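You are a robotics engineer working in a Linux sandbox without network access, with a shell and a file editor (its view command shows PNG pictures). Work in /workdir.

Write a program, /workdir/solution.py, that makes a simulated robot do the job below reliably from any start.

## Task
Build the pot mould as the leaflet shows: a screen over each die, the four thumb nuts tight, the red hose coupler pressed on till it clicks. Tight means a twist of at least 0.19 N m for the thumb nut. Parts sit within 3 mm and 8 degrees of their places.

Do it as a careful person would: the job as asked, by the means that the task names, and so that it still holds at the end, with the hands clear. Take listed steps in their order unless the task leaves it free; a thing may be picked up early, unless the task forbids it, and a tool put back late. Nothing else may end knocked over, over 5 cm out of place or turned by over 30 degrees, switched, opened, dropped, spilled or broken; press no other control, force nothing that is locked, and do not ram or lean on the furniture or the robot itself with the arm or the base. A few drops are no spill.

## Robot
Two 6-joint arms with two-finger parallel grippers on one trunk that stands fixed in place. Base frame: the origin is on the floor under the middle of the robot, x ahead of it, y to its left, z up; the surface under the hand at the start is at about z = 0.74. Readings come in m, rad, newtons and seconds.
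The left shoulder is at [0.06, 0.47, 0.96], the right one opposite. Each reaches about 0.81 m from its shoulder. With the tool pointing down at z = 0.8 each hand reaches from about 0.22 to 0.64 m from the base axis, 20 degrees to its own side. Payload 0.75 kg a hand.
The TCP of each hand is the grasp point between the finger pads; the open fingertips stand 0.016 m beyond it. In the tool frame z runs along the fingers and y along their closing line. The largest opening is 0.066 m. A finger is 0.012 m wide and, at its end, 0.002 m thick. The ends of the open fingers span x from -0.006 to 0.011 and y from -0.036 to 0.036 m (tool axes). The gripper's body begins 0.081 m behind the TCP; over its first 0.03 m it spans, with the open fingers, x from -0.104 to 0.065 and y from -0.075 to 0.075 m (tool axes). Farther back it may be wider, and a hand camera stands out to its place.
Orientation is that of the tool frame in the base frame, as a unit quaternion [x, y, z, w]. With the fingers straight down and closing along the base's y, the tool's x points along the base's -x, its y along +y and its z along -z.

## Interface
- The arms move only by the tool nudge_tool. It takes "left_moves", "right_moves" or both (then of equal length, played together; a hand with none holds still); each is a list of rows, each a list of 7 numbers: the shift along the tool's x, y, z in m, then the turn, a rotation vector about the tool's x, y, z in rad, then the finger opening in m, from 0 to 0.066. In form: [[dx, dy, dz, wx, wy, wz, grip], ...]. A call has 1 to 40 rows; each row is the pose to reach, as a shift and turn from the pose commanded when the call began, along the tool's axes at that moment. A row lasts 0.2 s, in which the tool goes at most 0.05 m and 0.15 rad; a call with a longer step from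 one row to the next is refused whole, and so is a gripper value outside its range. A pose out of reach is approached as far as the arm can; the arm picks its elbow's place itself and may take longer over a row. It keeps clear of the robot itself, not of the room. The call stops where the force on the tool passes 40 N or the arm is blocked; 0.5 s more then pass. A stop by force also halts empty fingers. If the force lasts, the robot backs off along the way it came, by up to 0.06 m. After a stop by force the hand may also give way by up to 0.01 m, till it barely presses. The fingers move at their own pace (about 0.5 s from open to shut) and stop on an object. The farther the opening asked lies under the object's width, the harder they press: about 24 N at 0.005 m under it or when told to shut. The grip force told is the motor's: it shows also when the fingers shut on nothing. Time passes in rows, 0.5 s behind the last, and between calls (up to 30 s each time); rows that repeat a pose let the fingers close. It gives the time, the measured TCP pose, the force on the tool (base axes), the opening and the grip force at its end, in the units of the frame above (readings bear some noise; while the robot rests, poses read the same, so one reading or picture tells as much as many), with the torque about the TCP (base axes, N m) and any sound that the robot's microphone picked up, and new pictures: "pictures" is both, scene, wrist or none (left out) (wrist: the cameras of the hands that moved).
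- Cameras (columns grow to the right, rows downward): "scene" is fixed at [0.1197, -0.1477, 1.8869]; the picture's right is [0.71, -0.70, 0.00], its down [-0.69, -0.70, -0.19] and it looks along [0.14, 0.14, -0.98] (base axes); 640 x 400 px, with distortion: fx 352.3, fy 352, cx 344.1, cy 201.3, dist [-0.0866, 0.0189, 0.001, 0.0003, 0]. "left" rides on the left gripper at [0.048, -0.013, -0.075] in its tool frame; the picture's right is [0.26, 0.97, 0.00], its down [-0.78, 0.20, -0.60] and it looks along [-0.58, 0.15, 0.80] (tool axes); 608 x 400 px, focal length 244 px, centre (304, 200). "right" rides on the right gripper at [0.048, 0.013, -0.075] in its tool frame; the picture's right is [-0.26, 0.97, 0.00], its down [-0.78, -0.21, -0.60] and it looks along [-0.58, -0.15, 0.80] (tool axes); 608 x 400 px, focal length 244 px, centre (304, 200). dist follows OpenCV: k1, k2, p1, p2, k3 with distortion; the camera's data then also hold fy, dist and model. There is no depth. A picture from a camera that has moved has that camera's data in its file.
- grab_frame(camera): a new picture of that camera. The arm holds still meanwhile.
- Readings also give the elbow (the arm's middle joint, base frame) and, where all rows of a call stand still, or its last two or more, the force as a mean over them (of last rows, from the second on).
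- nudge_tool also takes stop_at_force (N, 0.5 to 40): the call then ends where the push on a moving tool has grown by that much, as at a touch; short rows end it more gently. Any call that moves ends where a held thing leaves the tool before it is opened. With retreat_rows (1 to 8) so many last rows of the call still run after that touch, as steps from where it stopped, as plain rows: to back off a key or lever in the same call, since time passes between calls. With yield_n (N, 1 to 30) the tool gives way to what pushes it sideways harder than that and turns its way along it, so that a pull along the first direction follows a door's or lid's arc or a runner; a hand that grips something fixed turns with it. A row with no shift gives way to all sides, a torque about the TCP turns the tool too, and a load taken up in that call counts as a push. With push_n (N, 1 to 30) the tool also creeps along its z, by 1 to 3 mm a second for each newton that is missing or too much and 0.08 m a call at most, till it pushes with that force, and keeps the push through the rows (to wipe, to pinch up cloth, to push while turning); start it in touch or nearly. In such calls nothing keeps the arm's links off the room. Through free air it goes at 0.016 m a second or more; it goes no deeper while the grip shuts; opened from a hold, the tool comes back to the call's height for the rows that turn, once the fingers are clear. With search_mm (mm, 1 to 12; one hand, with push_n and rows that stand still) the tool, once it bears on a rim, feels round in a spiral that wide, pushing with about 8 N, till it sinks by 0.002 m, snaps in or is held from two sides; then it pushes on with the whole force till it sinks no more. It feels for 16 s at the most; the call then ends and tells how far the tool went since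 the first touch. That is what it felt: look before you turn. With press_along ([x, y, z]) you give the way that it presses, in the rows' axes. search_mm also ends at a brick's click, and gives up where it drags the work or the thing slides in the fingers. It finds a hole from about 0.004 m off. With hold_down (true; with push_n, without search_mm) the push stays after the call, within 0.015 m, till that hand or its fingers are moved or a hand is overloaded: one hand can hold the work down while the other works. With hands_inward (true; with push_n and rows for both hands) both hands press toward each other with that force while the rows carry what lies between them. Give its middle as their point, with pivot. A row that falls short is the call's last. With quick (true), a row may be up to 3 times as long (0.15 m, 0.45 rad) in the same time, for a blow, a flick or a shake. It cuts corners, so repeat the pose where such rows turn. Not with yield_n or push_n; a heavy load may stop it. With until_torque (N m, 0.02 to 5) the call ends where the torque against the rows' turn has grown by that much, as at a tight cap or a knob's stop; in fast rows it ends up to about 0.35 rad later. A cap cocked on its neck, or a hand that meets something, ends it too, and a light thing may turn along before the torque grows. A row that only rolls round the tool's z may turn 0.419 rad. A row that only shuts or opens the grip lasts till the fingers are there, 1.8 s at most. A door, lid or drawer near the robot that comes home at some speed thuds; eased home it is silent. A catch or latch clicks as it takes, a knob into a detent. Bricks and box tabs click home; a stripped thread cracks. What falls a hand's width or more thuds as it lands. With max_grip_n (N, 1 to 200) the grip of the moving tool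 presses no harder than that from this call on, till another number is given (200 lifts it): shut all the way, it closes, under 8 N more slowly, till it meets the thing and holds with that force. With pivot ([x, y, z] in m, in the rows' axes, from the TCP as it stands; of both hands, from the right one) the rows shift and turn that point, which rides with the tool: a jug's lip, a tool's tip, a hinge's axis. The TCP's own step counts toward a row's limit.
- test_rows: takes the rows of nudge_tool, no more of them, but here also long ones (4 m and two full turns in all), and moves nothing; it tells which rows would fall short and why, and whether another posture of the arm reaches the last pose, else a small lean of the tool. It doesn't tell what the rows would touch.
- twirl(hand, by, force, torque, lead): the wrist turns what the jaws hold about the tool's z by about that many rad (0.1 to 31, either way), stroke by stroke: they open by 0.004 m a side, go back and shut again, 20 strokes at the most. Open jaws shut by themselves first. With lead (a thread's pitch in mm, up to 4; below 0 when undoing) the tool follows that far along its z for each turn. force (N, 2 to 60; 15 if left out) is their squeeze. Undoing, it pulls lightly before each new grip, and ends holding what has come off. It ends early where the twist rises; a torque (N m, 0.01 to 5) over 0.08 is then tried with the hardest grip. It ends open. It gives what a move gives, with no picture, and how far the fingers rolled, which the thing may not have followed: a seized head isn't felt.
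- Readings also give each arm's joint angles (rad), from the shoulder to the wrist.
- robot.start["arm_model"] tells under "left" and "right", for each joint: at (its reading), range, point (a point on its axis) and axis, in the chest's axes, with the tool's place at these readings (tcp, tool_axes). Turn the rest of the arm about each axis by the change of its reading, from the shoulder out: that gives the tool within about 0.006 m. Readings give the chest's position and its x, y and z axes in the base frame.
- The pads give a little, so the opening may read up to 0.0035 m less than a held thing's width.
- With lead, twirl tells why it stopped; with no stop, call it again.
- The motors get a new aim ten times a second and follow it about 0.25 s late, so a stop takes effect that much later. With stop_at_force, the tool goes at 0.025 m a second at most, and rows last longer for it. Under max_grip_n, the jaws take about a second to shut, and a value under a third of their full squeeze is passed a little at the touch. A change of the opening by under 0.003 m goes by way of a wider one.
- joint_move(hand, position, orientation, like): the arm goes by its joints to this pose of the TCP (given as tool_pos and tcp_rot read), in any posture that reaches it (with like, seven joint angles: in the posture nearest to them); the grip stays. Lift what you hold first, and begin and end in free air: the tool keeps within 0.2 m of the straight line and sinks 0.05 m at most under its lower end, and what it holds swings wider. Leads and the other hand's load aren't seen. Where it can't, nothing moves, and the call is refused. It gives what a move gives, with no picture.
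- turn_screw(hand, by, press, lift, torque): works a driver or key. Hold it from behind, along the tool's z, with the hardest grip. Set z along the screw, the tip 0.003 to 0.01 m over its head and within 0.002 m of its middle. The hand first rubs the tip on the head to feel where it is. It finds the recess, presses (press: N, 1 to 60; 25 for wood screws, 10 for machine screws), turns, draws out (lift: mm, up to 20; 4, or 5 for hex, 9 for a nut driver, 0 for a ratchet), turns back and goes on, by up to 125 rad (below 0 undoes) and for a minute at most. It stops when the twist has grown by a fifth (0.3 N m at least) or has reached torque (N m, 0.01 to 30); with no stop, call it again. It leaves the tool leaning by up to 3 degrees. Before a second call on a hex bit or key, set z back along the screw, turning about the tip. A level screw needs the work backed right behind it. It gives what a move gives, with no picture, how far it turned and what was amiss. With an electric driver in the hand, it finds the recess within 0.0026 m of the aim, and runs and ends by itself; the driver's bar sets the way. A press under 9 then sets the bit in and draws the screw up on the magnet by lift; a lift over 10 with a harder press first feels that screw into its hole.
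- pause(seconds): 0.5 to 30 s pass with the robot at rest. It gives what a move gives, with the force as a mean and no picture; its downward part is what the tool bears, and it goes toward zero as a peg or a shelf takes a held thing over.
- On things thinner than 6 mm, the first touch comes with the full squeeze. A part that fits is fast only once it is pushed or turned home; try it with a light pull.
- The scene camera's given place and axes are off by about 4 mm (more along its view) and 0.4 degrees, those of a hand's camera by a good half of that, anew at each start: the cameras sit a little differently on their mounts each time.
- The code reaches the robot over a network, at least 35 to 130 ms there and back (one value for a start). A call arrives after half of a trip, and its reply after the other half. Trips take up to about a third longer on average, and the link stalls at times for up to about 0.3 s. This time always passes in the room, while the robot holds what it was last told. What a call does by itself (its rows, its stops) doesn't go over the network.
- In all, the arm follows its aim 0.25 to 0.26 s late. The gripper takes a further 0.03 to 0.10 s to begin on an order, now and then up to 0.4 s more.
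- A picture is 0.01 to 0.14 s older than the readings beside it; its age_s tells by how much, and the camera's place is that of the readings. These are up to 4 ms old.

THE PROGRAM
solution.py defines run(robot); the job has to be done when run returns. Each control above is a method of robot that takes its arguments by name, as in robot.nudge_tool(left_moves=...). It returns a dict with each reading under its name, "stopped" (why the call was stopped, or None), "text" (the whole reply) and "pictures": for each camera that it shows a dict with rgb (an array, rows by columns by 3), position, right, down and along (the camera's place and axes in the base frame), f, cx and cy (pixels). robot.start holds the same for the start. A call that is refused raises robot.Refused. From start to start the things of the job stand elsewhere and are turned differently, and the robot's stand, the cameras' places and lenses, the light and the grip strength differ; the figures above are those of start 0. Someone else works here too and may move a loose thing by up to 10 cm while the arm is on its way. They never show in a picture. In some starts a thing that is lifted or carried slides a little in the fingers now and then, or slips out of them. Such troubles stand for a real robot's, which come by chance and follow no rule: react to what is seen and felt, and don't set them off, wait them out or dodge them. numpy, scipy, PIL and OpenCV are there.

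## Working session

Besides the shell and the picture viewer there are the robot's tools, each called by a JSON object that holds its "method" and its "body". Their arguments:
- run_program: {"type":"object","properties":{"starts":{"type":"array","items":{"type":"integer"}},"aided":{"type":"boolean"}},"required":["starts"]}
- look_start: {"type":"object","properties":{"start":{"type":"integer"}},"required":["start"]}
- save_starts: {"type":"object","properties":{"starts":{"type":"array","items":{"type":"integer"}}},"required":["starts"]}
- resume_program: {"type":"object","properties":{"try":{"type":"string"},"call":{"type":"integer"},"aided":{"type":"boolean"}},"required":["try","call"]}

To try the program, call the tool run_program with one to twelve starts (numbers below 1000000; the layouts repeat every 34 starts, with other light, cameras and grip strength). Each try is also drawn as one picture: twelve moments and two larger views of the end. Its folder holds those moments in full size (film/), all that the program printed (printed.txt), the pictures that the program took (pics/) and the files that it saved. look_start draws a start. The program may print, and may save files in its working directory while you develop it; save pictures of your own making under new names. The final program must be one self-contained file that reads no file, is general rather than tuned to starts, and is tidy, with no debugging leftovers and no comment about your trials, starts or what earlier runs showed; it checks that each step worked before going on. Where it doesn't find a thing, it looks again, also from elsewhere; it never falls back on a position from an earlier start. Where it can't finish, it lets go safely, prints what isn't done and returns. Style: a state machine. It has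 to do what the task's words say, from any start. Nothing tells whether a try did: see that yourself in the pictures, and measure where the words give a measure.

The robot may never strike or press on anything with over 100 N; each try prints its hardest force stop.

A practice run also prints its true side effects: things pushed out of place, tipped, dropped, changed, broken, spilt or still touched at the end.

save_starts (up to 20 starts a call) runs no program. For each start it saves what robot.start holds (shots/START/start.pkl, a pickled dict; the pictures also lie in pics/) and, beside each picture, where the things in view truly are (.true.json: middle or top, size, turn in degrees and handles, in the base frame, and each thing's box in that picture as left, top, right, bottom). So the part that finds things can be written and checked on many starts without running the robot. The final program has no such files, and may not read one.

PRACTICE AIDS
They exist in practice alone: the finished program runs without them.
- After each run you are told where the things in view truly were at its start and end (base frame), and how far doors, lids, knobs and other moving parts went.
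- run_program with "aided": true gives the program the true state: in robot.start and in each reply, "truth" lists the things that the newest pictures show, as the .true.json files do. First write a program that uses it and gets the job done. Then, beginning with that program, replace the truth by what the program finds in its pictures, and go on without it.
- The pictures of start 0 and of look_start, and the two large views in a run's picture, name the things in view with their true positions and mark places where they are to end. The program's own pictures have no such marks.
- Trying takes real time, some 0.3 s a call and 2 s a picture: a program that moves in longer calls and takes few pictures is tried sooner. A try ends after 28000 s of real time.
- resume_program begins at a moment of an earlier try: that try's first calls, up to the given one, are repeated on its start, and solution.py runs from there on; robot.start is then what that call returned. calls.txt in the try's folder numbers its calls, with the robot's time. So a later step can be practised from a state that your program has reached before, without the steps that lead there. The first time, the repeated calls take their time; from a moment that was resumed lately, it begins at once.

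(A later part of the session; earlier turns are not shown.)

{"method": "run_program", "body": {"starts": [8,9,11,12,13,14,15,17,19,20,22,23], "aided": true}}

```text
start 8: the program ran to its end; ended at 907 s after 686 calls; force stops 0; side effects: none; picture: runs/020_start8/film.png
truly, at the start (base frame, m): round die middle [0.361, 0.224, 0.757], turned -70.0 degrees; round screen middle [0.409, -0.408, 0.758], turned 179.0 degrees; round die middle [0.446, 0.396, 0.757], turned -153.0 degrees; round screen middle [0.561, -0.587, 0.758], turned -100.0 degrees; round die middle [0.333, 0.31, 0.757], turned -175.0 degrees; round screen middle [0.609, -0.339, 0.758], turned 91.0 degrees; round-hole clamp bar middle [0.645, 0.238, 0.745], turned 114.0 degrees; square die middle [0.609, 0.044, 0.757], turned 142.0 degrees; square screen middle [0.335, -0.261, 0.758], turned 123.0 degrees; square die middle [0.471, 0.28, 0.757], turned -38.0 degrees; square screen middle [0.321, -0.418, 0.758], turned -152.0 degrees; square die middle [0.428, 0.205, 0.757], turned 117.0 degrees; square screen middle [0.441, -0.56, 0.758], turned -99.0 degrees; square-hole clamp bar middle [0.535, -0.395, 0.745], turned -90.0 degrees; thumb nut middle [0.595, -0.121, 0.754], turned 113.0 degrees; thumb nut middle [0.381, -0.114, 0.754], turned -31.0 degrees
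truly, at the end (base frame, m): round die middle [0.527, -0.07, 0.789], turned 0.0 degrees; round screen middle [0.527, -0.13, 0.79], turned -166.0 degrees; round die middle [0.527, -0.01, 0.789], turned -124.0 degrees; round screen middle [0.528, -0.069, 0.79], turned -40.0 degrees; round die middle [0.527, -0.13, 0.789], turned 124.0 degrees; round screen middle [0.528, -0.01, 0.79], turned 92.0 degrees; round-hole clamp bar middle [0.645, 0.238, 0.745], turned 114.0 degrees; square die middle [0.463, -0.07, 0.789], turned 90.0 degrees; square screen middle [0.463, -0.011, 0.79], turned 89.0 degrees; square die middle [0.463, -0.13, 0.789], turned 180.0 degrees; square screen middle [0.462, -0.07, 0.79], turned -90.0 degrees; square die middle [0.463, -0.01, 0.789], turned -1.0 degrees; square screen middle [0.424, -0.492, 0.759], turned 139.0 degrees; square-hole clamp bar middle [0.535, -0.395, 0.745], turned -90.0 degrees; thumb nut middle [0.383, 0.007, 0.754], turned 98.0 degrees; thumb nut middle [0.381, -0.114, 0.754], turned -31.0 degrees
grasp, round die: it is not as it seemed from above
grasp, round die: the left arm fell short: stopped in row 7 (left hand): the held thing left the tool; the commanded pose is now the measured one
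grasp, square die: the left arm fell short: stopped in row 7 (left hand): the held thing left the tool; the commanded pose is now the measured one
grasp, square screen: the right arm fell short: stopped in row 7 (right hand): the held thing left the tool; the commanded pose is now the measured one
grasp, square screen: it is not as it seemed from above
Not done: square screen, round-hole bar, square-hole bar, thumb nut, thumb nut, thumb nut, thumb nut, hose coupler

start 9: the program ran to its end; ended at 2268 s after 1276 calls; force stops 0; side effects: none; picture: runs/020_start9/film.png
truly, at the start (base frame, m): round die middle [0.498, 0.498, 0.757], turned -20.0 degrees; round screen middle [0.612, -0.247, 0.758], turned 99.0 degrees; round die middle [0.463, 0.245, 0.757], turned -20.0 degrees; round screen middle [0.343, -0.071, 0.758], turned -163.0 degrees; round die middle [0.327, 0.302, 0.757], turned 138.0 degrees; round screen middle [0.444, -0.454, 0.758], turned 93.0 degrees; round-hole clamp bar middle [0.622, 0.362, 0.745], turned 70.0 degrees; square die middle [0.384, 0.184, 0.757], turned 37.0 degrees; square screen middle [0.352, -0.51, 0.758], turned 171.0 degrees; square die middle [0.44, 0.389, 0.757], turned 115.0 degrees; square screen middle [0.688, -0.285, 0.758], turned 12.0 degrees; square die middle [0.337, 0.021, 0.757], turned 7.0 degrees; square screen middle [0.408, -0.18, 0.758], turned 142.0 degrees; square-hole clamp bar middle [0.535, -0.345, 0.745], turned -90.0 degrees; thumb nut middle [0.699, 0.159, 0.754], turned -29.0 degrees; thumb nut middle [0.317, -0.247, 0.754], turned -126.0 degrees
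truly, at the end (base frame, m): round screen middle [0.526, 0.039, 0.79], turned 99.0 degrees; round screen middle [0.527, -0.02, 0.79], turned -178.0 degrees; round screen middle [0.528, -0.08, 0.79], turned 63.0 degrees; round-hole clamp bar middle [0.526, -0.02, 0.779], turned -90.0 degrees; square screen middle [0.463, 0.04, 0.79], turned -180.0 degrees; square screen middle [0.463, -0.02, 0.79], turned 90.0 degrees; square screen middle [0.462, -0.08, 0.79], turned 90.0 degrees; square-hole clamp bar middle [0.462, -0.021, 0.779], turned -90.0 degrees; thumb nut middle [0.463, -0.136, 0.798], turned -74.0 degrees; thumb nut middle [0.463, 0.096, 0.798], turned 71.0 degrees; thumb nut middle [0.527, 0.096, 0.798], turned -132.0 degrees; thumb nut middle [0.527, -0.136, 0.798], turned 34.0 degrees; hose coupler middle [0.589, -0.02, 0.787], turned 78.0 degrees
The mould is built.

start 11: the program ran to its end; ended at 2390 s after 1358 calls; force stops 0; side effects: none; picture: runs/020_start11/film.png
truly, at the start (base frame, m): round die middle [0.624, 0.103, 0.757], turned 57.0 degrees; round screen middle [0.493, -0.342, 0.758], turned -89.0 degrees; round die middle [0.329, -0.035, 0.757], turned 129.0 degrees; round screen middle [0.374, -0.348, 0.758], turned 173.0 degrees; round die middle [0.435, 0.513, 0.757], turned 150.0 degrees; round screen middle [0.341, -0.168, 0.758], turned 95.0 degrees; round-hole clamp bar middle [0.619, 0.383, 0.745], turned -47.0 degrees; square die middle [0.431, 0.25, 0.757], turned 116.0 degrees; square screen middle [0.49, -0.229, 0.758], turned -175.0 degrees; square die middle [0.371, 0.131, 0.757], turned 175.0 degrees; square screen middle [0.317, -0.467, 0.758], turned -100.0 degrees; square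 die middle [0.572, 0.184, 0.757], turned -26.0 degrees; square screen middle [0.409, -0.5, 0.758], turned 59.0 degrees; square-hole clamp bar middle [0.594, -0.352, 0.745], turned 79.0 degrees; thumb nut middle [0.312, 0.117, 0.754], turned -41.0 degrees; thumb nut middle [0.381, 0.039, 0.754], turned -39.0 degrees
truly, at the end (base frame, m): round screen middle [0.527, -0.02, 0.79], turned -14.0 degrees; round screen middle [0.527, -0.08, 0.79], turned -114.0 degrees; round screen middle [0.527, 0.039, 0.79], turned 65.0 degrees; round-hole clamp bar middle [0.526, -0.021, 0.779], turned -90.0 degrees; square screen middle [0.463, -0.02, 0.79], turned -90.0 degrees; square screen middle [0.463, -0.08, 0.79], turned 0.0 degrees; square screen middle [0.462, 0.04, 0.79], turned 90.0 degrees; square-hole clamp bar middle [0.462, -0.02, 0.779], turned 90.0 degrees; thumb nut middle [0.463, 0.096, 0.798], turned -136.0 degrees; thumb nut middle [0.527, -0.136, 0.798], turned 2.0 degrees; thumb nut middle [0.463, -0.136, 0.798], turned -63.0 degrees; thumb nut middle [0.527, 0.096, 0.798], turned -165.0 degrees; hose coupler middle [0.589, -0.02, 0.788], turned -102.0 degrees
insert, round die: it does not go down to its seat
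The mould is built.

start 12: the program ran to its end; ended at 444 s after 264 calls; force stops 0; side effects: none; picture: runs/020_start12/film.png
truly, at the start (base frame, m): round die middle [0.368, 0.129, 0.757], turned -51.0 degrees; round screen middle [0.632, -0.183, 0.758], turned 146.0 degrees; round die middle [0.307, 0.214, 0.757], turned 44.0 degrees; round screen middle [0.412, -0.341, 0.758], turned -95.0 degrees; round die middle [0.428, 0.277, 0.757], turned 75.0 degrees; round screen middle [0.334, -0.506, 0.758], turned 144.0 degrees; round-hole clamp bar middle [0.611, 0.411, 0.745], turned 43.0 degrees; square die middle [0.331, 0.471, 0.757], turned -16.0 degrees; square screen middle [0.387, 0.022, 0.758], turned 108.0 degrees; square die middle [0.439, 0.394, 0.757], turned -56.0 degrees; square screen middle [0.333, -0.412, 0.758], turned -112.0 degrees; square die middle [0.46, 0.179, 0.757], turned -14.0 degrees; square screen middle [0.641, -0.307, 0.758], turned 83.0 degrees; square-hole clamp bar middle [0.535, -0.345, 0.745], turned -90.0 degrees; thumb nut middle [0.387, 0.191, 0.754], turned 31.0 degrees; thumb nut middle [0.337, 0.402, 0.754], turned 70.0 degrees
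truly, at the end (base frame, m): round die middle [0.527, -0.019, 0.789], turned -74.0 degrees; round screen middle [0.632, -0.183, 0.758], turned 146.0 degrees; round die middle [0.301, -0.052, 0.756], turned -45.0 degrees; round screen middle [0.412, -0.341, 0.758], turned -95.0 degrees; round die middle [0.528, 0.04, 0.789], turned 0.0 degrees; round screen middle [0.334, -0.506, 0.758], turned 144.0 degrees; round-hole clamp bar middle [0.611, 0.411, 0.745], turned 43.0 degrees; square die middle [0.331, 0.471, 0.757], turned -16.0 degrees; square screen middle [0.387, 0.022, 0.758], turned 108.0 degrees; square die middle [0.439, 0.394, 0.757], turned -56.0 degrees; square screen middle [0.333, -0.412, 0.758], turned -112.0 degrees; square die middle [0.46, 0.179, 0.757], turned -14.0 degrees; square screen middle [0.641, -0.307, 0.758], turned 83.0 degrees; square-hole clamp bar middle [0.535, -0.345, 0.745], turned -90.0 degrees; thumb nut middle [0.387, 0.191, 0.754], turned 31.0 degrees; thumb nut middle [0.337, 0.402, 0.754], turned 70.0 degrees
grasp, round die: the right arm fell short: stopped in row 7 (right hand): the held thing left the tool; the commanded pose is now the measured one
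grasp, round die: the right arm fell short: out of reach
grasp, round die: the right arm fell short: out of reach
grasp, round die: the right arm fell short: out of reach
grasp, round die: the right arm fell short: out of reach
grasp, round die: the right arm fell short: out of reach
grasp, round die: the right arm fell short: out of reach
Not done: round die, square die, square die, square die, round screen, round screen, round screen, square screen, square screen, square screen, round-hole bar, square-hole bar, thumb nut, thumb nut, thumb nut, thumb nut, hose coupler

start 13: the program ran to its end; ended at 2654 s after 1480 calls; force stops 0; side effects: none; picture: runs/020_start13/film.png
truly, at the start (base frame, m): round die middle [0.557, 0.288, 0.757], turned 143.0 degrees; round screen middle [0.618, -0.009, 0.758], turned 150.0 degrees; round die middle [0.464, 0.483, 0.757], turned -178.0 degrees; round screen middle [0.411, -0.448, 0.758], turned -38.0 degrees; round die middle [0.515, 0.544, 0.757], turned 26.0 degrees; round screen middle [0.465, -0.175, 0.758], turned 97.0 degrees; round-hole clamp bar middle [0.347, 0.349, 0.745], turned 90.0 degrees; square die middle [0.326, 0.161, 0.757], turned -160.0 degrees; square screen middle [0.363, 0.012, 0.758], turned -72.0 degrees; square die middle [0.534, 0.359, 0.757], turned -42.0 degrees; square screen middle [0.395, -0.334, 0.758], turned -51.0 degrees; square die middle [0.345, 0.534, 0.757], turned 15.0 degrees; square screen middle [0.304, -0.241, 0.758], turned -138.0 degrees; square-hole clamp bar middle [0.661, -0.193, 0.745], turned 50.0 degrees; thumb nut middle [0.632, 0.09, 0.754], turned 79.0 degrees; thumb nut middle [0.386, 0.141, 0.754], turned 13.0 degrees
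truly, at the end (base frame, m): round screen middle [0.527, 0.14, 0.79], turned -120.0 degrees; round screen middle [0.527, 0.08, 0.79], turned -24.0 degrees; round screen middle [0.527, 0.021, 0.79], turned 37.0 degrees; round-hole clamp bar middle [0.528, 0.08, 0.779], turned 90.0 degrees; square screen middle [0.464, 0.019, 0.79], turned -90.0 degrees; square screen middle [0.463, 0.08, 0.79], turned 90.0 degrees; square screen middle [0.464, 0.141, 0.79], turned -89.0 degrees; square-hole clamp bar middle [0.464, 0.08, 0.779], turned 90.0 degrees; thumb nut middle [0.527, 0.196, 0.798], turned 111.0 degrees; thumb nut middle [0.463, 0.196, 0.798], turned -14.0 degrees; thumb nut middle [0.463, -0.036, 0.798], turned -51.0 degrees; thumb nut middle [0.527, -0.036, 0.798], turned -179.0 degrees; hose coupler middle [0.589, 0.08, 0.787], turned 81.0 degrees
grasp, round screen: the fingers do not get round it
The mould is built.

start 14: the program ran to its end; ended at 2537 s after 1464 calls; force stops 0; side effects: none; picture: runs/020_start14/film.png
truly, at the start (base frame, m): round die middle [0.346, -0.054, 0.757], turned 178.0 degrees; round screen middle [0.324, -0.352, 0.758], turned -127.0 degrees; round die middle [0.303, 0.102, 0.757], turned 111.0 degrees; round screen middle [0.662, -0.282, 0.758], turned 144.0 degrees; round die middle [0.358, 0.311, 0.757], turned -115.0 degrees; round screen middle [0.634, -0.369, 0.758], turned -132.0 degrees; round-hole clamp bar middle [0.611, 0.345, 0.745], turned -83.0 degrees; square die middle [0.42, 0.52, 0.757], turned 159.0 degrees; square screen middle [0.378, 0.059, 0.758], turned -173.0 degrees; square die middle [0.618, 0.155, 0.757], turned 159.0 degrees; square screen middle [0.626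, -0.098, 0.758], turned -64.0 degrees; square die middle [0.395, 0.177, 0.757], turned 155.0 degrees; square screen middle [0.32, -0.216, 0.758], turned 17.0 degrees; square-hole clamp bar middle [0.535, -0.345, 0.745], turned -90.0 degrees; thumb nut middle [0.388, -0.005, 0.754], turned 92.0 degrees; thumb nut middle [0.317, 0.229, 0.754], turned -99.0 degrees
truly, at the end (base frame, m): round screen middle [0.527, -0.079, 0.79], turned 49.0 degrees; round screen middle [0.526, -0.02, 0.79], turned 158.0 degrees; round screen middle [0.526, 0.041, 0.79], turned -132.0 degrees; round-hole clamp bar middle [0.526, -0.02, 0.779], turned -90.0 degrees; square screen middle [0.463, 0.041, 0.79], turned -180.0 degrees; square screen middle [0.463, -0.08, 0.79], turned -90.0 degrees; square screen middle [0.462, -0.02, 0.79], turned 0.0 degrees; square-hole clamp bar middle [0.462, -0.019, 0.779], turned -90.0 degrees; thumb nut middle [0.527, 0.096, 0.798], turned 41.0 degrees; thumb nut middle [0.463, 0.096, 0.798], turned -83.0 degrees; thumb nut middle [0.527, -0.136, 0.798], turned 96.0 degrees; thumb nut middle [0.463, -0.136, 0.798], turned 106.0 degrees; hose coupler middle [0.589, -0.02, 0.787], turned -50.0 degrees
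insert, square die: it does not go down to its seat
grasp, round screen: the right arm fell short: stopped in row 7 (right hand): the held thing left the tool; the commanded pose is now the measured one
carry, round screen: the right arm fell short: stopped in row 13 (right hand): the held thing left the tool; the commanded pose is now the measured one
grasp, square screen: the right arm fell short: stopped in row 7 (right hand): the held thing left the tool; the commanded pose is now the measured one
The mould is built.

start 15: the program ran to its end; ended at 2355 s after 1359 calls; force stops 0; side effects: none; picture: runs/020_start15/film.png
truly, at the start (base frame, m): round die middle [0.402, 0.447, 0.757], turned 86.0 degrees; round screen middle [0.286, -0.518, 0.758], turned -90.0 degrees; round die middle [0.281, -0.041, 0.757], turned 22.0 degrees; round screen middle [0.606, -0.224, 0.758], turned -106.0 degrees; round die middle [0.341, 0.348, 0.757], turned 87.0 degrees; round screen middle [0.293, -0.207, 0.758], turned -126.0 degrees; round-hole clamp bar middle [0.516, 0.287, 0.745], turned 13.0 degrees; square die middle [0.576, 0.061, 0.757], turned -110.0 degrees; square screen middle [0.279, -0.339, 0.758], turned -112.0 degrees; square die middle [0.388, 0.185, 0.757], turned -150.0 degrees; square screen middle [0.367, -0.601, 0.758], turned -61.0 degrees; square die middle [0.323, 0.21, 0.757], turned -128.0 degrees; square screen middle [0.628, -0.322, 0.758], turned -116.0 degrees; square-hole clamp bar middle [0.465, -0.434, 0.745], turned -83.0 degrees; thumb nut middle [0.378, 0.103, 0.754], turned -40.0 degrees; thumb nut middle [0.329, -0.13, 0.754], turned 113.0 degrees
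truly, at the end (base frame, m): round screen middle [0.477, -0.13, 0.79], turned -135.0 degrees; round screen middle [0.476, -0.011, 0.79], turned -105.0 degrees; round screen middle [0.476, -0.07, 0.79], turned 177.0 degrees; round-hole clamp bar middle [0.476, -0.07, 0.779], turned -90.0 degrees; square screen middle [0.413, -0.129, 0.79], turned -180.0 degrees; square screen middle [0.413, -0.07, 0.79], turned 90.0 degrees; square screen middle [0.413, -0.01, 0.79], turned 0.0 degrees; square-hole clamp bar middle [0.412, -0.07, 0.779], turned 90.0 degrees; thumb nut middle [0.477, 0.046, 0.798], turned 167.0 degrees; thumb nut middle [0.413, -0.186, 0.798], turned -169.0 degrees; thumb nut middle [0.413, 0.046, 0.798], turned 42.0 degrees; thumb nut middle [0.477, -0.186, 0.798], turned -130.0 degrees; hose coupler middle [0.539, -0.07, 0.787], turned 145.0 degrees
carry, square-hole bar: the right arm fell short: stopped in row 15 (right hand): the held thing left the tool; the commanded pose is now the measured one
The mould is built.

start 17: the program ran to its end; ended at 2448 s after 1377 calls; force stops 0; side effects: none; picture: runs/020_start17/film.png
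truly, at the start (base frame, m): round die middle [0.671, 0.3, 0.757], turned -121.0 degrees; round screen middle [0.326, 0.035, 0.758], turned -3.0 degrees; round die middle [0.384, 0.505, 0.757], turned -148.0 degrees; round screen middle [0.442, -0.37, 0.758], turned -82.0 degrees; round die middle [0.443, 0.311, 0.757], turned -54.0 degrees; round screen middle [0.619, -0.208, 0.758], turned 171.0 degrees; round-hole clamp bar middle [0.525, 0.433, 0.745], turned -92.0 degrees; square die middle [0.364, 0.385, 0.757], turned -122.0 degrees; square screen middle [0.386, -0.086, 0.758], turned -122.0 degrees; square die middle [0.338, 0.258, 0.757], turned 9.0 degrees; square screen middle [0.322, -0.217, 0.758], turned 110.0 degrees; square die middle [0.626, 0.412, 0.757], turned -64.0 degrees; square screen middle [0.451, -0.198, 0.758], turned 98.0 degrees; square-hole clamp bar middle [0.535, -0.282, 0.745], turned -86.0 degrees; thumb nut middle [0.346, 0.127, 0.754], turned -178.0 degrees; thumb nut middle [0.395, 0.239, 0.754], turned -162.0 degrees
truly, at the end (base frame, m): round screen middle [0.527, 0.02, 0.79], turned -18.0 degrees; round screen middle [0.527, 0.14, 0.79], turned -82.0 degrees; round screen middle [0.527, 0.08, 0.79], turned -130.0 degrees; round-hole clamp bar middle [0.526, 0.081, 0.779], turned -90.0 degrees; square screen middle [0.463, 0.021, 0.79], turned 180.0 degrees; square screen middle [0.463, 0.14, 0.79], turned -180.0 degrees; square screen middle [0.464, 0.08, 0.79], turned 90.0 degrees; square-hole clamp bar middle [0.464, 0.081, 0.779], turned -90.0 degrees; thumb nut middle [0.463, -0.036, 0.798], turned 105.0 degrees; thumb nut middle [0.527, 0.196, 0.798], turned -89.0 degrees; thumb nut middle [0.463, 0.196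, 0.798], turned -81.0 degrees; thumb nut middle [0.527, -0.036, 0.798], turned -109.0 degrees; hose coupler middle [0.589, 0.08, 0.787], turned 148.0 degrees
The mould is built.

start 19: the program ran to its end; ended at 1899 s after 1163 calls; force stops 0; side effects: none; picture: runs/020_start19/film.png
truly, at the start (base frame, m): round die middle [0.664, 0.252, 0.757], turned -48.0 degrees; round screen middle [0.37, -0.033, 0.758], turned 75.0 degrees; round die middle [0.321, 0.265, 0.757], turned -165.0 degrees; round screen middle [0.415, -0.435, 0.758], turned 125.0 degrees; round die middle [0.406, 0.407, 0.757], turned -117.0 degrees; round screen middle [0.313, -0.453, 0.758], turned -92.0 degrees; round-hole clamp bar middle [0.6, 0.512, 0.745], turned -88.0 degrees; square die middle [0.319, 0.198, 0.757], turned -19.0 degrees; square screen middle [0.342, -0.118, 0.758], turned 11.0 degrees; square die middle [0.462, 0.304, 0.757], turned -140.0 degrees; square screen middle [0.322, -0.199, 0.758], turned 176.0 degrees; square die middle [0.4, 0.151, 0.757], turned 1.0 degrees; square screen middle [0.406, -0.357, 0.758], turned -4.0 degrees; square-hole clamp bar middle [0.577, -0.208, 0.745], turned -112.0 degrees; thumb nut middle [0.591, -0.036, 0.754], turned 117.0 degrees; thumb nut middle [0.306, 0.108, 0.754], turned -85.0 degrees
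truly, at the end (base frame, m): round screen middle [0.527, 0.02, 0.79], turned 75.0 degrees; round screen middle [0.527, 0.08, 0.79], turned 126.0 degrees; round screen middle [0.527, 0.14, 0.79], turned -48.0 degrees; round-hole clamp bar middle [0.528, 0.079, 0.779], turned 90.0 degrees; square screen middle [0.464, 0.02, 0.79], turned 0.0 degrees; square screen middle [0.463, 0.14, 0.79], turned 90.0 degrees; square screen middle [0.464, 0.08, 0.79], turned 0.0 degrees; square-hole clamp bar middle [0.464, 0.081, 0.779], turned -90.0 degrees; thumb nut middle [0.591, -0.036, 0.754], turned 117.0 degrees; thumb nut middle [0.527, -0.036, 0.798], turned 77.0 degrees; thumb nut middle [0.463, -0.036, 0.799], turned -96.0 degrees; thumb nut middle [0.527, 0.196, 0.798], turned -115.0 degrees; hose coupler middle [0.46, -0.176, 0.762], turned -56.0 degrees
grasp, thumb nut: it is not as it seemed from above
Not done: thumb nut, thumb nut, thumb nut, thumb nut, hose coupler

start 20: the program ran to its end; ended at 419 s after 323 calls; force stops 0; side effects: none; picture: runs/020_start20/film.png
truly, at the start (base frame, m): round die middle [0.365, 0.397, 0.757], turned 152.0 degrees; round screen middle [0.474, -0.346, 0.758], turned 38.0 degrees; round die middle [0.382, 0.305, 0.757], turned -19.0 degrees; round screen middle [0.412, -0.06, 0.758], turned 116.0 degrees; round die middle [0.496, 0.304, 0.757], turned -79.0 degrees; round screen middle [0.494, -0.166, 0.758], turned -6.0 degrees; round-hole clamp bar middle [0.568, 0.382, 0.745], turned -87.0 degrees; square die middle [0.701, 0.104, 0.757], turned 105.0 degrees; square screen middle [0.385, -0.29, 0.758], turned -140.0 degrees; square die middle [0.454, 0.505, 0.757], turned -55.0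 degrees; square screen middle [0.481, -0.245, 0.758], turned 122.0 degrees; square die middle [0.398, 0.077, 0.757], turned -38.0 degrees; square screen middle [0.446, -0.429, 0.758], turned 23.0 degrees; square-hole clamp bar middle [0.652, -0.276, 0.745], turned 44.0 degrees; thumb nut middle [0.494, 0.366, 0.754], turned 28.0 degrees; thumb nut middle [0.644, 0.259, 0.754], turned -51.0 degrees
truly, at the end (base frame, m): round die middle [0.577, 0.09, 0.789], turned -163.0 degrees; round screen middle [0.474, -0.346, 0.758], turned 38.0 degrees; round die middle [0.577, 0.03, 0.789], turned 26.0 degrees; round screen middle [0.412, -0.06, 0.758], turned 116.0 degrees; round die middle [0.577, -0.03, 0.789], turned -36.0 degrees; round screen middle [0.494, -0.166, 0.758], turned -6.0 degrees; round-hole clamp bar middle [0.568, 0.382, 0.745], turned -87.0 degrees; square die middle [0.746, 0.077, 0.757], turned 91.0 degrees; square screen middle [0.385, -0.29, 0.758], turned -140.0 degrees; square die middle [0.513, 0.031, 0.789], turned 0.0 degrees; square screen middle [0.481, -0.245, 0.758], turned 122.0 degrees; square die middle [0.513, -0.03, 0.789], turned -89.0 degrees; square screen middle [0.446, -0.429, 0.758], turned 23.0 degrees; square-hole clamp bar middle [0.652, -0.276, 0.745], turned 44.0 degrees; thumb nut middle [0.494, 0.366, 0.754], turned 28.0 degrees; thumb nut middle [0.644, 0.259, 0.754], turned -51.0 degrees
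grasp, round die: it is not as it seemed from above
grasp, square die: the fingers did not close on it
locate, square die: it is not where it was
Not done: square die, round screen, round screen, round screen, square screen, square screen, square screen, round-hole bar, square-hole bar, thumb nut, thumb nut, thumb nut, thumb nut, hose coupler

start 22: the program ran to its end; ended at 854 s after 663 calls; force stops 0; side effects: pm round bar is still touched; picture: runs/020_start22/film.png
truly, at the start (base frame, m): round die middle [0.387, 0.239, 0.757], turned -178.0 degrees; round screen middle [0.596, -0.085, 0.758], turned 172.0 degrees; round die middle [0.337, 0.415, 0.757], turned -65.0 degrees; round screen middle [0.371, -0.057, 0.758], turned 51.0 degrees; round die middle [0.377, 0.513, 0.757], turned 32.0 degrees; round screen middle [0.324, -0.232, 0.758], turned -85.0 degrees; round-hole clamp bar middle [0.535, 0.405, 0.745], turned -90.0 degrees; square die middle [0.481, 0.58, 0.757], turned 138.0 degrees; square screen middle [0.49, -0.421, 0.758], turned -107.0 degrees; square die middle [0.391, 0.348, 0.757], turned 143.0 degrees; square screen middle [0.377, -0.403, 0.758], turned 110.0 degrees; square die middle [0.667, 0.23, 0.757], turned -57.0 degrees; square screen middle [0.467, -0.181, 0.758], turned -4.0 degrees; square-hole clamp bar middle [0.63, -0.296, 0.745], turned -68.0 degrees; thumb nut middle [0.47, 0.243, 0.754], turned -61.0 degrees; thumb nut middle [0.434, 0.409, 0.754], turned -155.0 degrees
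truly, at the end (base frame, m): round screen middle [0.528, 0.079, 0.79], turned 155.0 degrees; round screen middle [0.522, 0.027, 0.797], turned 63.0 degrees; round screen middle [0.528, 0.14, 0.79], turned 4.0 degrees; round-hole clamp bar middle [0.207, 0.703, 1.011], turned 58.0 degrees; square screen middle [0.463, 0.081, 0.79], turned -90.0 degrees; square screen middle [0.464, 0.141, 0.79], turned -179.0 degrees; square screen middle [0.462, 0.021, 0.79], turned 1.0 degrees; square-hole clamp bar middle [0.63, -0.296, 0.745], turned -68.0 degrees; thumb nut middle [0.47, 0.243, 0.754], turned -61.0 degrees; thumb nut middle [0.434, 0.409, 0.754], turned -155.0 degrees; thumb nut middle [0.671, 0.163, 0.754], turned -80.0 degrees; thumb nut middle [0.308, 0.023, 0.754], turned 36.0 degrees; hose coupler middle [0.4, -0.185, 0.762], turned 66.0 degrees
grasp, round-hole bar: the left arm fell short: stopped in row 7 (left hand): the held thing left the tool; the commanded pose is now the measured one
insert, round-hole bar: it does not go in
carry, round-hole bar: there is no place to put it down
recover, round-hole bar: there is no place to put it down
carry, round-hole bar: there is no place to put it down
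recover, round-hole bar: there is no place to put it down
carry, round-hole bar: there is no place to put it down
recover, round-hole bar: there is no place to put it down
carry, round-hole bar: there is no place to put it down
recover, round-hole bar: there is no place to put it down
carry, round-hole bar: there is no place to put it down
recover, round-hole bar: there is no place to put it down
carry, round-hole bar: there is no place to put it down
recover, round-hole bar: there is no place to put it down
carry, round-hole bar: there is no place to put it down
recover, round-hole bar: there is no place to put it down
carry, round-hole bar: there is no place to put it down
recover, round-hole bar: there is no place to put it down
carry, round-hole bar: there is no place to put it down
recover, round-hole bar: there is no place to put it down
carry, round-hole bar: there is no place to put it down
recover, round-hole bar: there is no place to put it down
give_up, round-hole bar: there is no place to put it down
Not done: round-hole bar, square-hole bar, thumb nut, thumb nut, thumb nut, thumb nut, hose coupler

start 23: the program ran to its end; ended at 2671 s after 1569 calls; force stops 0; side effects: none; picture: runs/020_start23/film.png
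truly, at the start (base frame, m): round die middle [0.439, 0.165, 0.757], turned -69.0 degrees; round screen middle [0.463, -0.258, 0.758], turned 62.0 degrees; round die middle [0.745, 0.232, 0.757], turned 50.0 degrees; round screen middle [0.561, -0.566, 0.758], turned -75.0 degrees; round die middle [0.432, 0.324, 0.757], turned -2.0 degrees; round screen middle [0.668, -0.453, 0.758], turned 56.0 degrees; round-hole clamp bar middle [0.533, 0.455, 0.745], turned 169.0 degrees; square die middle [0.445, 0.232, 0.757], turned 47.0 degrees; square screen middle [0.391, -0.337, 0.758], turned 99.0 degrees; square die middle [0.397, 0.007, 0.757], turned 105.0 degrees; square screen middle [0.482, -0.378, 0.758], turned -131.0 degrees; square die middle [0.549, 0.138, 0.757], turned 52.0 degrees; square screen middle [0.37, -0.225, 0.758], turned 35.0 degrees; square-hole clamp bar middle [0.586, -0.39, 0.745], turned -91.0 degrees; thumb nut middle [0.403, -0.063, 0.754], turned 178.0 degrees; thumb nut middle [0.556, 0.257, 0.754], turned 159.0 degrees
truly, at the end (base frame, m): round screen middle [0.577, -0.13, 0.79], turned 46.0 degrees; round screen middle [0.576, -0.07, 0.79], turned 30.0 degrees; round screen middle [0.577, -0.009, 0.79], turned 53.0 degrees; round-hole clamp bar middle [0.576, -0.07, 0.779], turned 90.0 degrees; square screen middle [0.512, -0.071, 0.79], turned 0.0 degrees; square screen middle [0.513, -0.011, 0.79], turned -90.0 degrees; square screen middle [0.513, -0.13, 0.79], turned 0.0 degrees; square-hole clamp bar middle [0.512, -0.07, 0.779], turned -90.0 degrees; thumb nut middle [0.577, 0.046, 0.798], turned 46.0 degrees; thumb nut middle [0.513, 0.046, 0.798], turned 103.0 degrees; thumb nut middle [0.577, -0.186, 0.798],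 turned -121.0 degrees; thumb nut middle [0.513, -0.186, 0.798], turned 102.0 degrees; hose coupler middle [0.639, -0.07, 0.787], turned 147.0 degrees
grasp, square screen: the right arm fell short: stopped in row 7 (right hand): the held thing left the tool; the commanded pose is now the measured one
grasp, thumb nut: the fingers do not get round it
The mould is built.
```

```bash
cd /workdir; for s in 8 19; do echo == $s; grep -v "settle\|  look" runs/020_start$s/log.txt | tail -n 400 | awk '/TROUBLE it is not as/{n=NR} {l[NR]=$0} END{for(i=n-6;i<n+14;i++)print l[i]}' | cut -c1-250; done
```

```text
== 8
[615 784s] CHOOSE
[615 784s] LOCATE
[618 790s]   seek square screen ['r107 0.79', 'r107 0.77', 'r106 0.51', 'r107 0.46', 's107 0.79', 's107 0.79', 's106 0.50', 's107 0.53', 's104 0.48', 's106 0.39'] [-0.71 -2.18 -1.96]
[618 790s] GRASP
[618 790s]   plan square screen (416.2 -508.5 762.7 y47.1 l107.2) right cost 3.8 tilt -41 [ 2.74  0.   21.78] to (5.8 -497.8 5.1 y89.8 l12.0) [ 0.21  0.81  1.53 -0.5   1.45 -0.42]
[623 796s]   seek square screen ['r108 0.82', 'r108 0.81', 'r106 0.47', 'r107 0.44', 's108 0.81', 's108 0.82', 's108 0.55', 's107 0.45', 's107 0.41', 's107 0.40'] [ 0.46 -0.67  0.68]
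[623 796s] TROUBLE it is not as it seemed from above
[623 796s] RECOVER
[625 799s] CHOOSE
[625 799s] RECHECK
[628 805s]   seek round screen ['r104 0.59', 'r107 0.46', 'r104 0.45', 'r105 0.38', 's106 0.53', 's107 0.55', 's105 0.45', 's104 0.41', 's108 0.33', 's0 0.34'] [ 6.5  -3.18 -0.33]
[628 805s] CHOOSE
[628 805s] RECHECK
[631 808s]   seek round screen ['r105 0.37', 'r105 0.28', 'r105 0.42', 'r106 0.35', 's105 0.63', 's105 0.62', 's105 0.41', 's104 0.38', 's107 0.33', 's106 0.33'] [-6.19  5.49  0.73]
[631 808s] CHOOSE
[631 808s] LOCATE
[634 814s]   seek square screen ['r107 0.78', 'r107 0.79', 'r106 0.46', 'r106 0.46', 's107 0.77', 's107 0.77', 's107 0.60', 's106 0.47', 's107 0.71', 's106 0.33'] [ 0.26 -2.3  -0.96]
[634 814s] CHOOSE
[634 814s] RECHECK
[637 818s]   seek round screen ['r104 0.35', 'r104 0.33', 'r105 0.30', 'r111 0.50', 's105 0.64', 's105 0.64', 's105 0.63', 's105 0.39', 's99 0.36', 's106 0.35'] [-0.17  2.67  1.56]
== 19
[801 1157s]   seek thumb nut ['t0 0.75'] [ 0.15 -0.08  0.  ]
[801 1157s] GRASP
[801 1157s]   plan thumb nut (382.4 259.2 740.0 y0.0 l0.0) left cost 0.2 tilt 22 [-0.   0.  19.5] to (-32.0 -116.0 44.3 y0.0 l0.0) [-0.76  0.45  2.07  0.64  0.61 -1.83]
[805 1161s]   seek thumb nut ['t0 0.06'] [-14.54  16.2    0.  ]
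[805 1161s] FORGET thumb nut [0.38 0.26 0.75]
[805 1161s] sighted thumb nut (376.2 312.0 740.0 y0.0 l0.0) 0.42
[805 1161s] TROUBLE it is not as it seemed from above
[805 1161s] RECOVER
[807 1164s] CHOOSE
[807 1164s] SEARCH
[810 1168s] sighted thumb nut (379.8 320.6 740.0 y-0.0 l0.0) 0.81
[810 1168s] CHOOSE
[810 1168s] LOCATE
[813 1174s]   seek thumb nut ['t0 0.79'] [-0.07 -0.02  0.  ]
[813 1174s] GRASP
[813 1174s]   plan thumb nut (611.4 141.0 740.0 y0.0 l0.0) left cost 0.3 tilt 22 [-0.  -0.  19.5] to (-32.0 -116.0 44.3 y0.0 l0.0) [-0.46  1.08  0.78 -0.28  0.96  0.7 ]
[818 1179s]   seek thumb nut ['t0 0.75'] [-0.01 -0.31  0.  ]
[825 1185s]   shut [ 1.16 -0.53  4.27] F [-2.  1.  0.] M [-0.03  0.    0.01] open 26.0 sq 33 
[826 1188s] CARRY
[828 1189s]   held thumb nut 0.80 ['0.80', '0.72', '0.41'] [-0.15 -0.02  1.61 13.84  9.82 -0.  ]
```

```bash
cd /workdir && grep -v "settle\|  look" runs/020_start19/log.txt | awk '/^\[828 /{p=1} p' | cut -c1-200 | head -64; grep -v "settle\|  look" runs/020_start19/log.txt | tail -22 | cut -c1-200
```

```text
[828 1189s]   held thumb nut 0.80 ['0.80', '0.72', '0.41'] [-0.15 -0.02  1.61 13.84  9.82 -0.  ]
[828 1189s]   carry cost 0.0 yaw -20 tilt 23 [-0.96  1.01  0.78  0.24  1.04 -0.72] F [-1.  1. -1.] M [-0.03 -0.06 -0.04] open 26.0 sq 32
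[829 1192s] ALIGN
[831 1193s]   held thumb nut 0.73 ['0.73', '0.61', '0.68'] [-0.17  0.26  0.19  2.74  6.3  -0.  ]
[835 1196s]   held thumb nut 0.75 ['0.75', '0.64', '0.64'] [-0.05  0.15  0.19 -0.22 -0.48  0.  ]
[840 1200s]   over [-0.77  1.17 11.18] F [-2.  1. -2.] M [-0.05  0.    0.03] open 26.0 sq 33 
[840 1200s] THREAD
[841 1201s]   wiggle 0 [-0.57  0.12  7.41] F [-2.  2.  6.] M [ 0.21  0.05 -0.04] open 26.0 sq 33
[842 1205s]   wiggle 0.0015 [-0.49  0.1   7.43] F [-3.  4.  5.] M [-0.17  0.08 -0.04] open 26.0 sq 33
[843 1209s]   turned 71.99988944443358 [-0.29  0.52  7.38] F [-5.  4.  4.] M [-0.05 -0.17  0.02] open 26.0 sq 33
[844 1210s]   pulled [-0.61  0.59  7.7 ] F [-4.  3. -9.] M [-0.12 -0.15  0.07] open 26.0 sq 33
[846 1212s] SCREW
[854 1231s]   nut [-0.3   0.01  7.4 ] 0.75 
[861 1245s]   stroke 21 18.0 [ 0.81 -0.15 -1.16] F [-0. -1.  0.] M [ 0.09 -0.04  0.06] open 26.1 sq 33
[864 1247s]   nut [-0.4   0.36  6.75] 0.77 
[871 1269s]   stroke 21 18.0 [ 0.7  -0.43  0.01] F [-2. -3.  1.] M [-0.06 -0.07  0.06] open 26.1 sq 33
[874 1271s]   nut [-0.4   0.36  6.37] 0.77 
[881 1293s]   stroke 21 18.0 [-0.06 -0.08 -0.82] F [-2. -2. -1.] M [ 0.07 -0.05  0.08] open 26.3 sq 33
[884 1295s]   nut [-0.42  0.36  5.78] 0.76 
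[892 1318s]   stroke 21 18.0 [-0.17  0.44 -0.51] F [-3. -4. -0.] M [ 0.22 -0.12  0.07] open 26.2 sq 33
[895 1320s]   nut [-0.44  0.35  5.21] 0.80 
[901 1341s]   stroke 21 18.0 [-0.65  0.19 -0.89] F [-2. -2. -0.] M [-0.15  0.13  0.06] open 26.2 sq 33
[904 1343s]   nut [-0.46  0.35  4.64] 0.80 
[910 1364s]   stroke 21 18.0 [ 0.75  0.01 -1.21] F [-3. -3. -1.] M [ 0.27 -0.13  0.08] open 26.5 sq 32
[913 1366s]   nut [-0.47  0.35  4.12] 0.82 
[919 1387s]   stroke 21 18.0 [ 0.38 -0.08 -0.23] F [-5. -6.  0.] M [ 0.37 -0.22  0.11] open 26.5 sq 33
[922 1389s]   nut [-0.49  0.34  3.57] 0.80 
[928 1410s]   stroke 21 18.0 [ 0.23 -0.11 -0.95] F [-4. -4.  0.] M [ 0.3  -0.18  0.06] open 26.3 sq 33
[931 1412s]   nut [-0.48  0.33  2.97] 0.81 
[937 1432s]   stroke 21 18.0 [ 0.12  0.25 -0.97] F [-4. -6. -0.] M [ 0.28 -0.13  0.03] open 26.2 sq 33
[940 1434s]   nut [-0.45  0.33  2.44] 0.82 
[946 1455s]   stroke 21 18.0 [ 0.25  0.4  -1.03] F [-4. -4. -1.] M [ 0.29 -0.16  0.07] open 26.6 sq 34
[949 1457s]   nut [-0.45  0.31  1.84] 0.78 
[955 1478s]   stroke 21 18.0 [ 0.42 -0.27  0.06] F [-2. -2.  1.] M [-0.29  0.34  0.05] open 26.1 sq 33
[958 1480s]   nut [-0.45  0.33  1.29] 0.78 
[962 1497s]   stroke 21 18.0 [-0.34  0.43 -0.91] F [-2. -3.  0.] M [-0.1   0.19  0.06] open 26.3 sq 33
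[965 1499s]   nut [-0.47  0.33  0.81] 0.80 
[965 1499s] RELEASE
[968 1502s] VERIFY
[968 1502s]   sits thumb nut (-0.5 0.3 0.8 y0.0 l0.2) 0.76/1.00 
[968 1502s] CHOOSE
[968 1502s] LOCATE
[972 1515s]   seek thumb nut ['t0 0.75', 't0 0.75', 't68 0.46', 't69 0.50', 't68 0.50', 't71 0.43', 't71 0.35'] [-0.15  0.23  0.  ]
[972 1515s] GRASP
[972 1515s]   plan thumb nut (379.7 320.6 740.0 y0.0 l0.0) left cost 0.4 tilt 22 [ 0.   0.  19.5] to (32.0 116.0 44.3 y0.0 l0.0) [-0.21  0.4   2.18 -0.72  0.6   1.95]
[976 1519s]   seek thumb nut ['t0 0.80'] [-0.4   0.31  0.  ]
[981 1524s]   shut [ 2.17 -0.34  0.2 ] F [1. 0. 0.] M [ 0.03  0.01 -0.01] open 26.3 sq 33 
[982 1526s] CARRY
[984 1528s]   held thumb nut 0.80 ['0.79', '0.75', '0.62'] [-0.16  0.64  0.87  7.94  6.4   0.  ]
[984 1528s]   carry cost 0.0 yaw 50 tilt 22 [-0.67  0.8   1.18  0.4   1.17 -1.7 ] F [-0. -1. -2.] M [-0.02  0.01 -0.01] open 26.3 sq 33
[985 1536s] ALIGN
[987 1537s]   held thumb nut 0.80 ['0.80', '0.70', '0.63'] [0.03 0.55 0.39 1.37 4.62 0.  ]
[992 1541s]   held thumb nut 0.82 ['0.82', '0.68', '0.69'] [0.03 0.3  0.24 4.47 1.08 0.  ]
[995 1543s]   over [ 0.2   0.44 11.56] F [ 0.  1. -1.] M [0.02 0.04 0.01] open 26.3 sq 33 
[995 1543s] THREAD
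[996 1544s]   wiggle 0 [-0.38  0.13  7.71] F [-1. -1.  8.] M [-0.02  0.12 -0.02] open 26.3 sq 33
[997 1548s]   wiggle 0.0015 [-0.34 -0.05  7.57] F [-2.  1.  3.] M [ 0.05  0.03 -0.05] open 26.1 sq 33
[999 1559s]   turned 191.96908203336238 [ 0.23 -0.02  6.8 ] F [-3.  0.  4.] M [-0.08 -0.17  0.06] open 26.1 sq 33
[1000 1560s]   pulled [ 0.2  -0.14  6.92] F [ 6. -4. -8.] M [-0.13 -0.17  0.12] open 26.1 sq 33
[1002 1562s] SCREW
[1004 1563s]   nut [0.34 0.17 6.96] 0.77 
[1012 1592s]   stroke 29 18.0 [ 0.16  0.4  -1.69] F [-3.  1. -0.] M [-0.18 -0.18  0.04] open 26.2 sq 32
[1015 1594s]   nut [0.48 0.26 6.45] 0.79 
[1022 1622s]   stroke 29 18.0 [-0.3  -0.31 -0.51] F [-5.  2.  0.] M [-0.23 -0.17  0.05] open 26.2 sq 33
[1144 1877s]   seek thumb nut ['t0 0.86', 't0 0.86', 't69 0.63', 't69 0.63', 't69 0.62', 't70 0.60', 't69 0.55'] [ 0.33 -0.03  0.  ]
[1144 1877s] CHOOSE
[1144 1877s] RECHECK
[1147 1880s]   seek thumb nut ['t0 0.86', 't0 0.86', 't69 0.61', 't70 0.62', 't70 0.63', 't70 0.62', 't69 0.56'] [ 0.33 -0.    0.  ]
[1147 1880s] CHOOSE
[1147 1880s] RECHECK
[1150 1882s]   seek thumb nut ['t0 0.86', 't0 0.86', 't68 0.62', 't70 0.62', 't70 0.63', 't70 0.62', 't68 0.57'] [ 0.43 -0.17  0.  ]
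[1150 1882s] CHOOSE
[1150 1882s] RECHECK
[1153 1885s]   seek thumb nut ['t0 0.86', 't0 0.86', 't69 0.62', 't70 0.63', 't70 0.61', 't69 0.55', 't70 0.62'] [ 0.55 -0.18  0.  ]
[1153 1885s] CHOOSE
[1153 1885s] RECHECK
[1156 1887s]   seek thumb nut ['t0 0.84', 't0 0.84', 't69 0.61', 't70 0.63', 't70 0.58', 't69 0.55', 't70 0.63'] [ 0.64 -0.26  0.  ]
[1156 1887s] CHOOSE
[1156 1887s] RECHECK
[1159 1890s]   seek thumb nut ['t0 0.86', 't0 0.86', 't68 0.63', 't70 0.62', 't70 0.63', 't70 0.62', 't69 0.55'] [0.28 0.23 0.  ]
[1159 1890s] CHOOSE
[1159 1890s] RECHECK
[1162 1892s]   seek thumb nut ['t0 0.84', 't0 0.84', 't69 0.61', 't70 0.65', 't70 0.65', 't70 0.66', 't69 0.57'] [0.09 0.68 0.  ]
[1162 1892s] CHOOSE
[1162 1892s] GIVE_UP
[1162 1892s] FINISH
```

```bash
cd /workdir && grep -v "settle\|  look" runs/020_start12/log.txt | awk '/held thing left/{p=1} p' | cut -c1-330 | head -24; echo; grep -v "  look" runs/020_start20/log.txt | awk '/plan square die .(69|70)/{p=1} p' | cut -c1-250 | head -34
```

```text
[173 260s]   NOTE right stopped in row 7 (right hand): the held thing left the tool; the commanded pose is now the measured one {'stopped in row 7 (right hand)': 'the held thing left the tool; the commanded pose is now the measured one'}
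[173 260s] TROUBLE the right arm fell short: stopped in row 7 (right hand): the held thing left the tool; the commanded pose is now the measured one
[173 260s] RECOVER
[174 261s] FORGET round die [ 0.34 -0.01  0.86]
[175 262s] CHOOSE
[175 262s] SEARCH
[179 266s] sighted round die (316.9 -37.3 757.9 y-133.4 l98.0) 0.72
[179 266s] CHOOSE
[179 266s] LOCATE
[182 270s]   seek round die ['r96 0.80', 'r96 0.80', 'r96 0.80', 'r0 0.34', 's96 0.53', 's97 0.54', 's95 0.41', 's97 0.53', 's95 0.41', 's178 0.45'] [0.   0.17 0.63]
[182 270s] GRASP
[182 270s]   plan round die (317.4 -36.9 758.0 y-132.5 l95.9) right cost 5.9 tilt -42 [ 2.43  0.   16.24] to (-175.0 -82.8 -0.0 y-0.0 l0.0) [ 1.18  0.58  2.11 -2.33  0.34 -0.54]
[185 283s]   NOTE right None {'right hand out of reach, approached as far as the arm can': "row 8 (row 8: the arm would meet the robot's body; short by 0.01 m and 0.0 rad)"}
[185 283s] TROUBLE the right arm fell short: out of reach
[185 283s] RECOVER
[187 285s] CHOOSE
[187 285s] LOCATE
[191 290s]   seek round die ['r96 0.80', 'r97 0.79', 'r96 0.54', 'r179 0.38', 's95 0.76', 's95 0.72', 's179 0.50', 's95 0.83', 's95 0.76', 's179 0.48'] [ 0.25 -0.6   0.83]
[191 290s] CHOOSE
[191 290s] RECHECK
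[196 308s]   seek square die ['r0 0.44', 'r0 0.44', 'r96 0.46', 'r99 0.47', 's0 0.89', 's0 0.89', 's0 0.89', 's0 0.89', 's0 0.89', 's96 0.42'] [ 0.3  -0.14 -0.  ]
[196 308s] CHOOSE
[196 308s] RECHECK
[199 312s]   seek square die ['r0 0.45', 's0 0.86', 's0 0.86'] [ 0.19  0.54 -0.  ]

[244 339s]   plan square die (708.0 106.4 740.0 y14.7 l0.0) left cost 15.8 tilt 47 [ 0.  0. 27.] to (-90.8 198.8 -0.0 y-0.2 l0.0) [-0.51  1.2   0.7  -0.04  0.43  0.04]
[246 343s]   settle [-1.72 -0.72 -3.74]
[247 344s]   settle [-0.47  0.   -1.94]
[249 345s]   seek square die ['r0 0.33', 's0 0.83', 's0 0.83'] [-0.38 -0.03  0.  ]
[250 346s]   settle [1.31 1.56 1.58]
[251 347s]   settle [0.57 0.53 0.12]
[253 349s]   settle [ 0.37 -0.84 -1.25]
[254 350s]   settle [-0.7  -0.18 -1.96]
[255 350s]   shut [-0.27  0.78  0.14] F [ 5. -2. -2.] M [ 0.01  0.02 -0.04] open 0.0 sq 23 
[255 350s] TROUBLE the fingers did not close on it
[255 350s] RECOVER
[258 354s] CHOOSE
[258 354s] LOCATE
[261 357s]   seek square die ['r0 0.17', 's0 0.24', 's0 0.24'] [ 19.04 -14.95   0.  ]
[261 357s] FORGET square die [0.71 0.11 0.76]
[261 357s] TROUBLE it is not where it was
[261 357s] RECOVER
[262 359s] CHOOSE
[262 359s] SEARCH
[265 362s] sighted square die (752.8 78.3 740.0 y1.8 l0.0) 0.55
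[265 362s] CHOOSE
[265 362s] RECHECK
[268 366s]   seek square die ['r0 0.31', 'r0 0.31', 'r97 0.37', 'r96 0.35', 's0 0.80', 's0 0.80', 's0 0.80', 's0 0.80', 's0 0.80', 's0 0.80'] [-0.57  0.11 -0.  ]
[268 366s] CHOOSE
[268 366s] RECHECK
[271 368s]   seek square die ['r0 0.36', 'r97 0.41', 'r0 0.34', 'r96 0.37', 's0 0.78', 's0 0.78', 's0 0.79', 's0 0.79', 's0 0.78', 's0 0.78'] [-0.2   0.34 -0.  ]
[271 368s] CHOOSE
[271 368s] RECHECK
[274 371s]   seek square die ['r0 0.32', 'r0 0.31', 'r97 0.39', 'r96 0.36', 's0 0.80', 's0 0.80', 's0 0.80', 's0 0.80', 's0 0.79', 's0 0.79'] [-0.47  0.13 -0.  ]
[274 371s] CHOOSE
[274 371s] RECHECK
[277 374s]   seek square die ['r0 0.32', 'r0 0.32', 'r97 0.39', 'r96 0.36', 's0 0.80', 's0 0.80', 's0 0.80', 's0 0.79', 's0 0.80', 's0 0.79'] [-0.28  0.23 -0.  ]
[277 374s] CHOOSE
[277 374s] RECHECK
```

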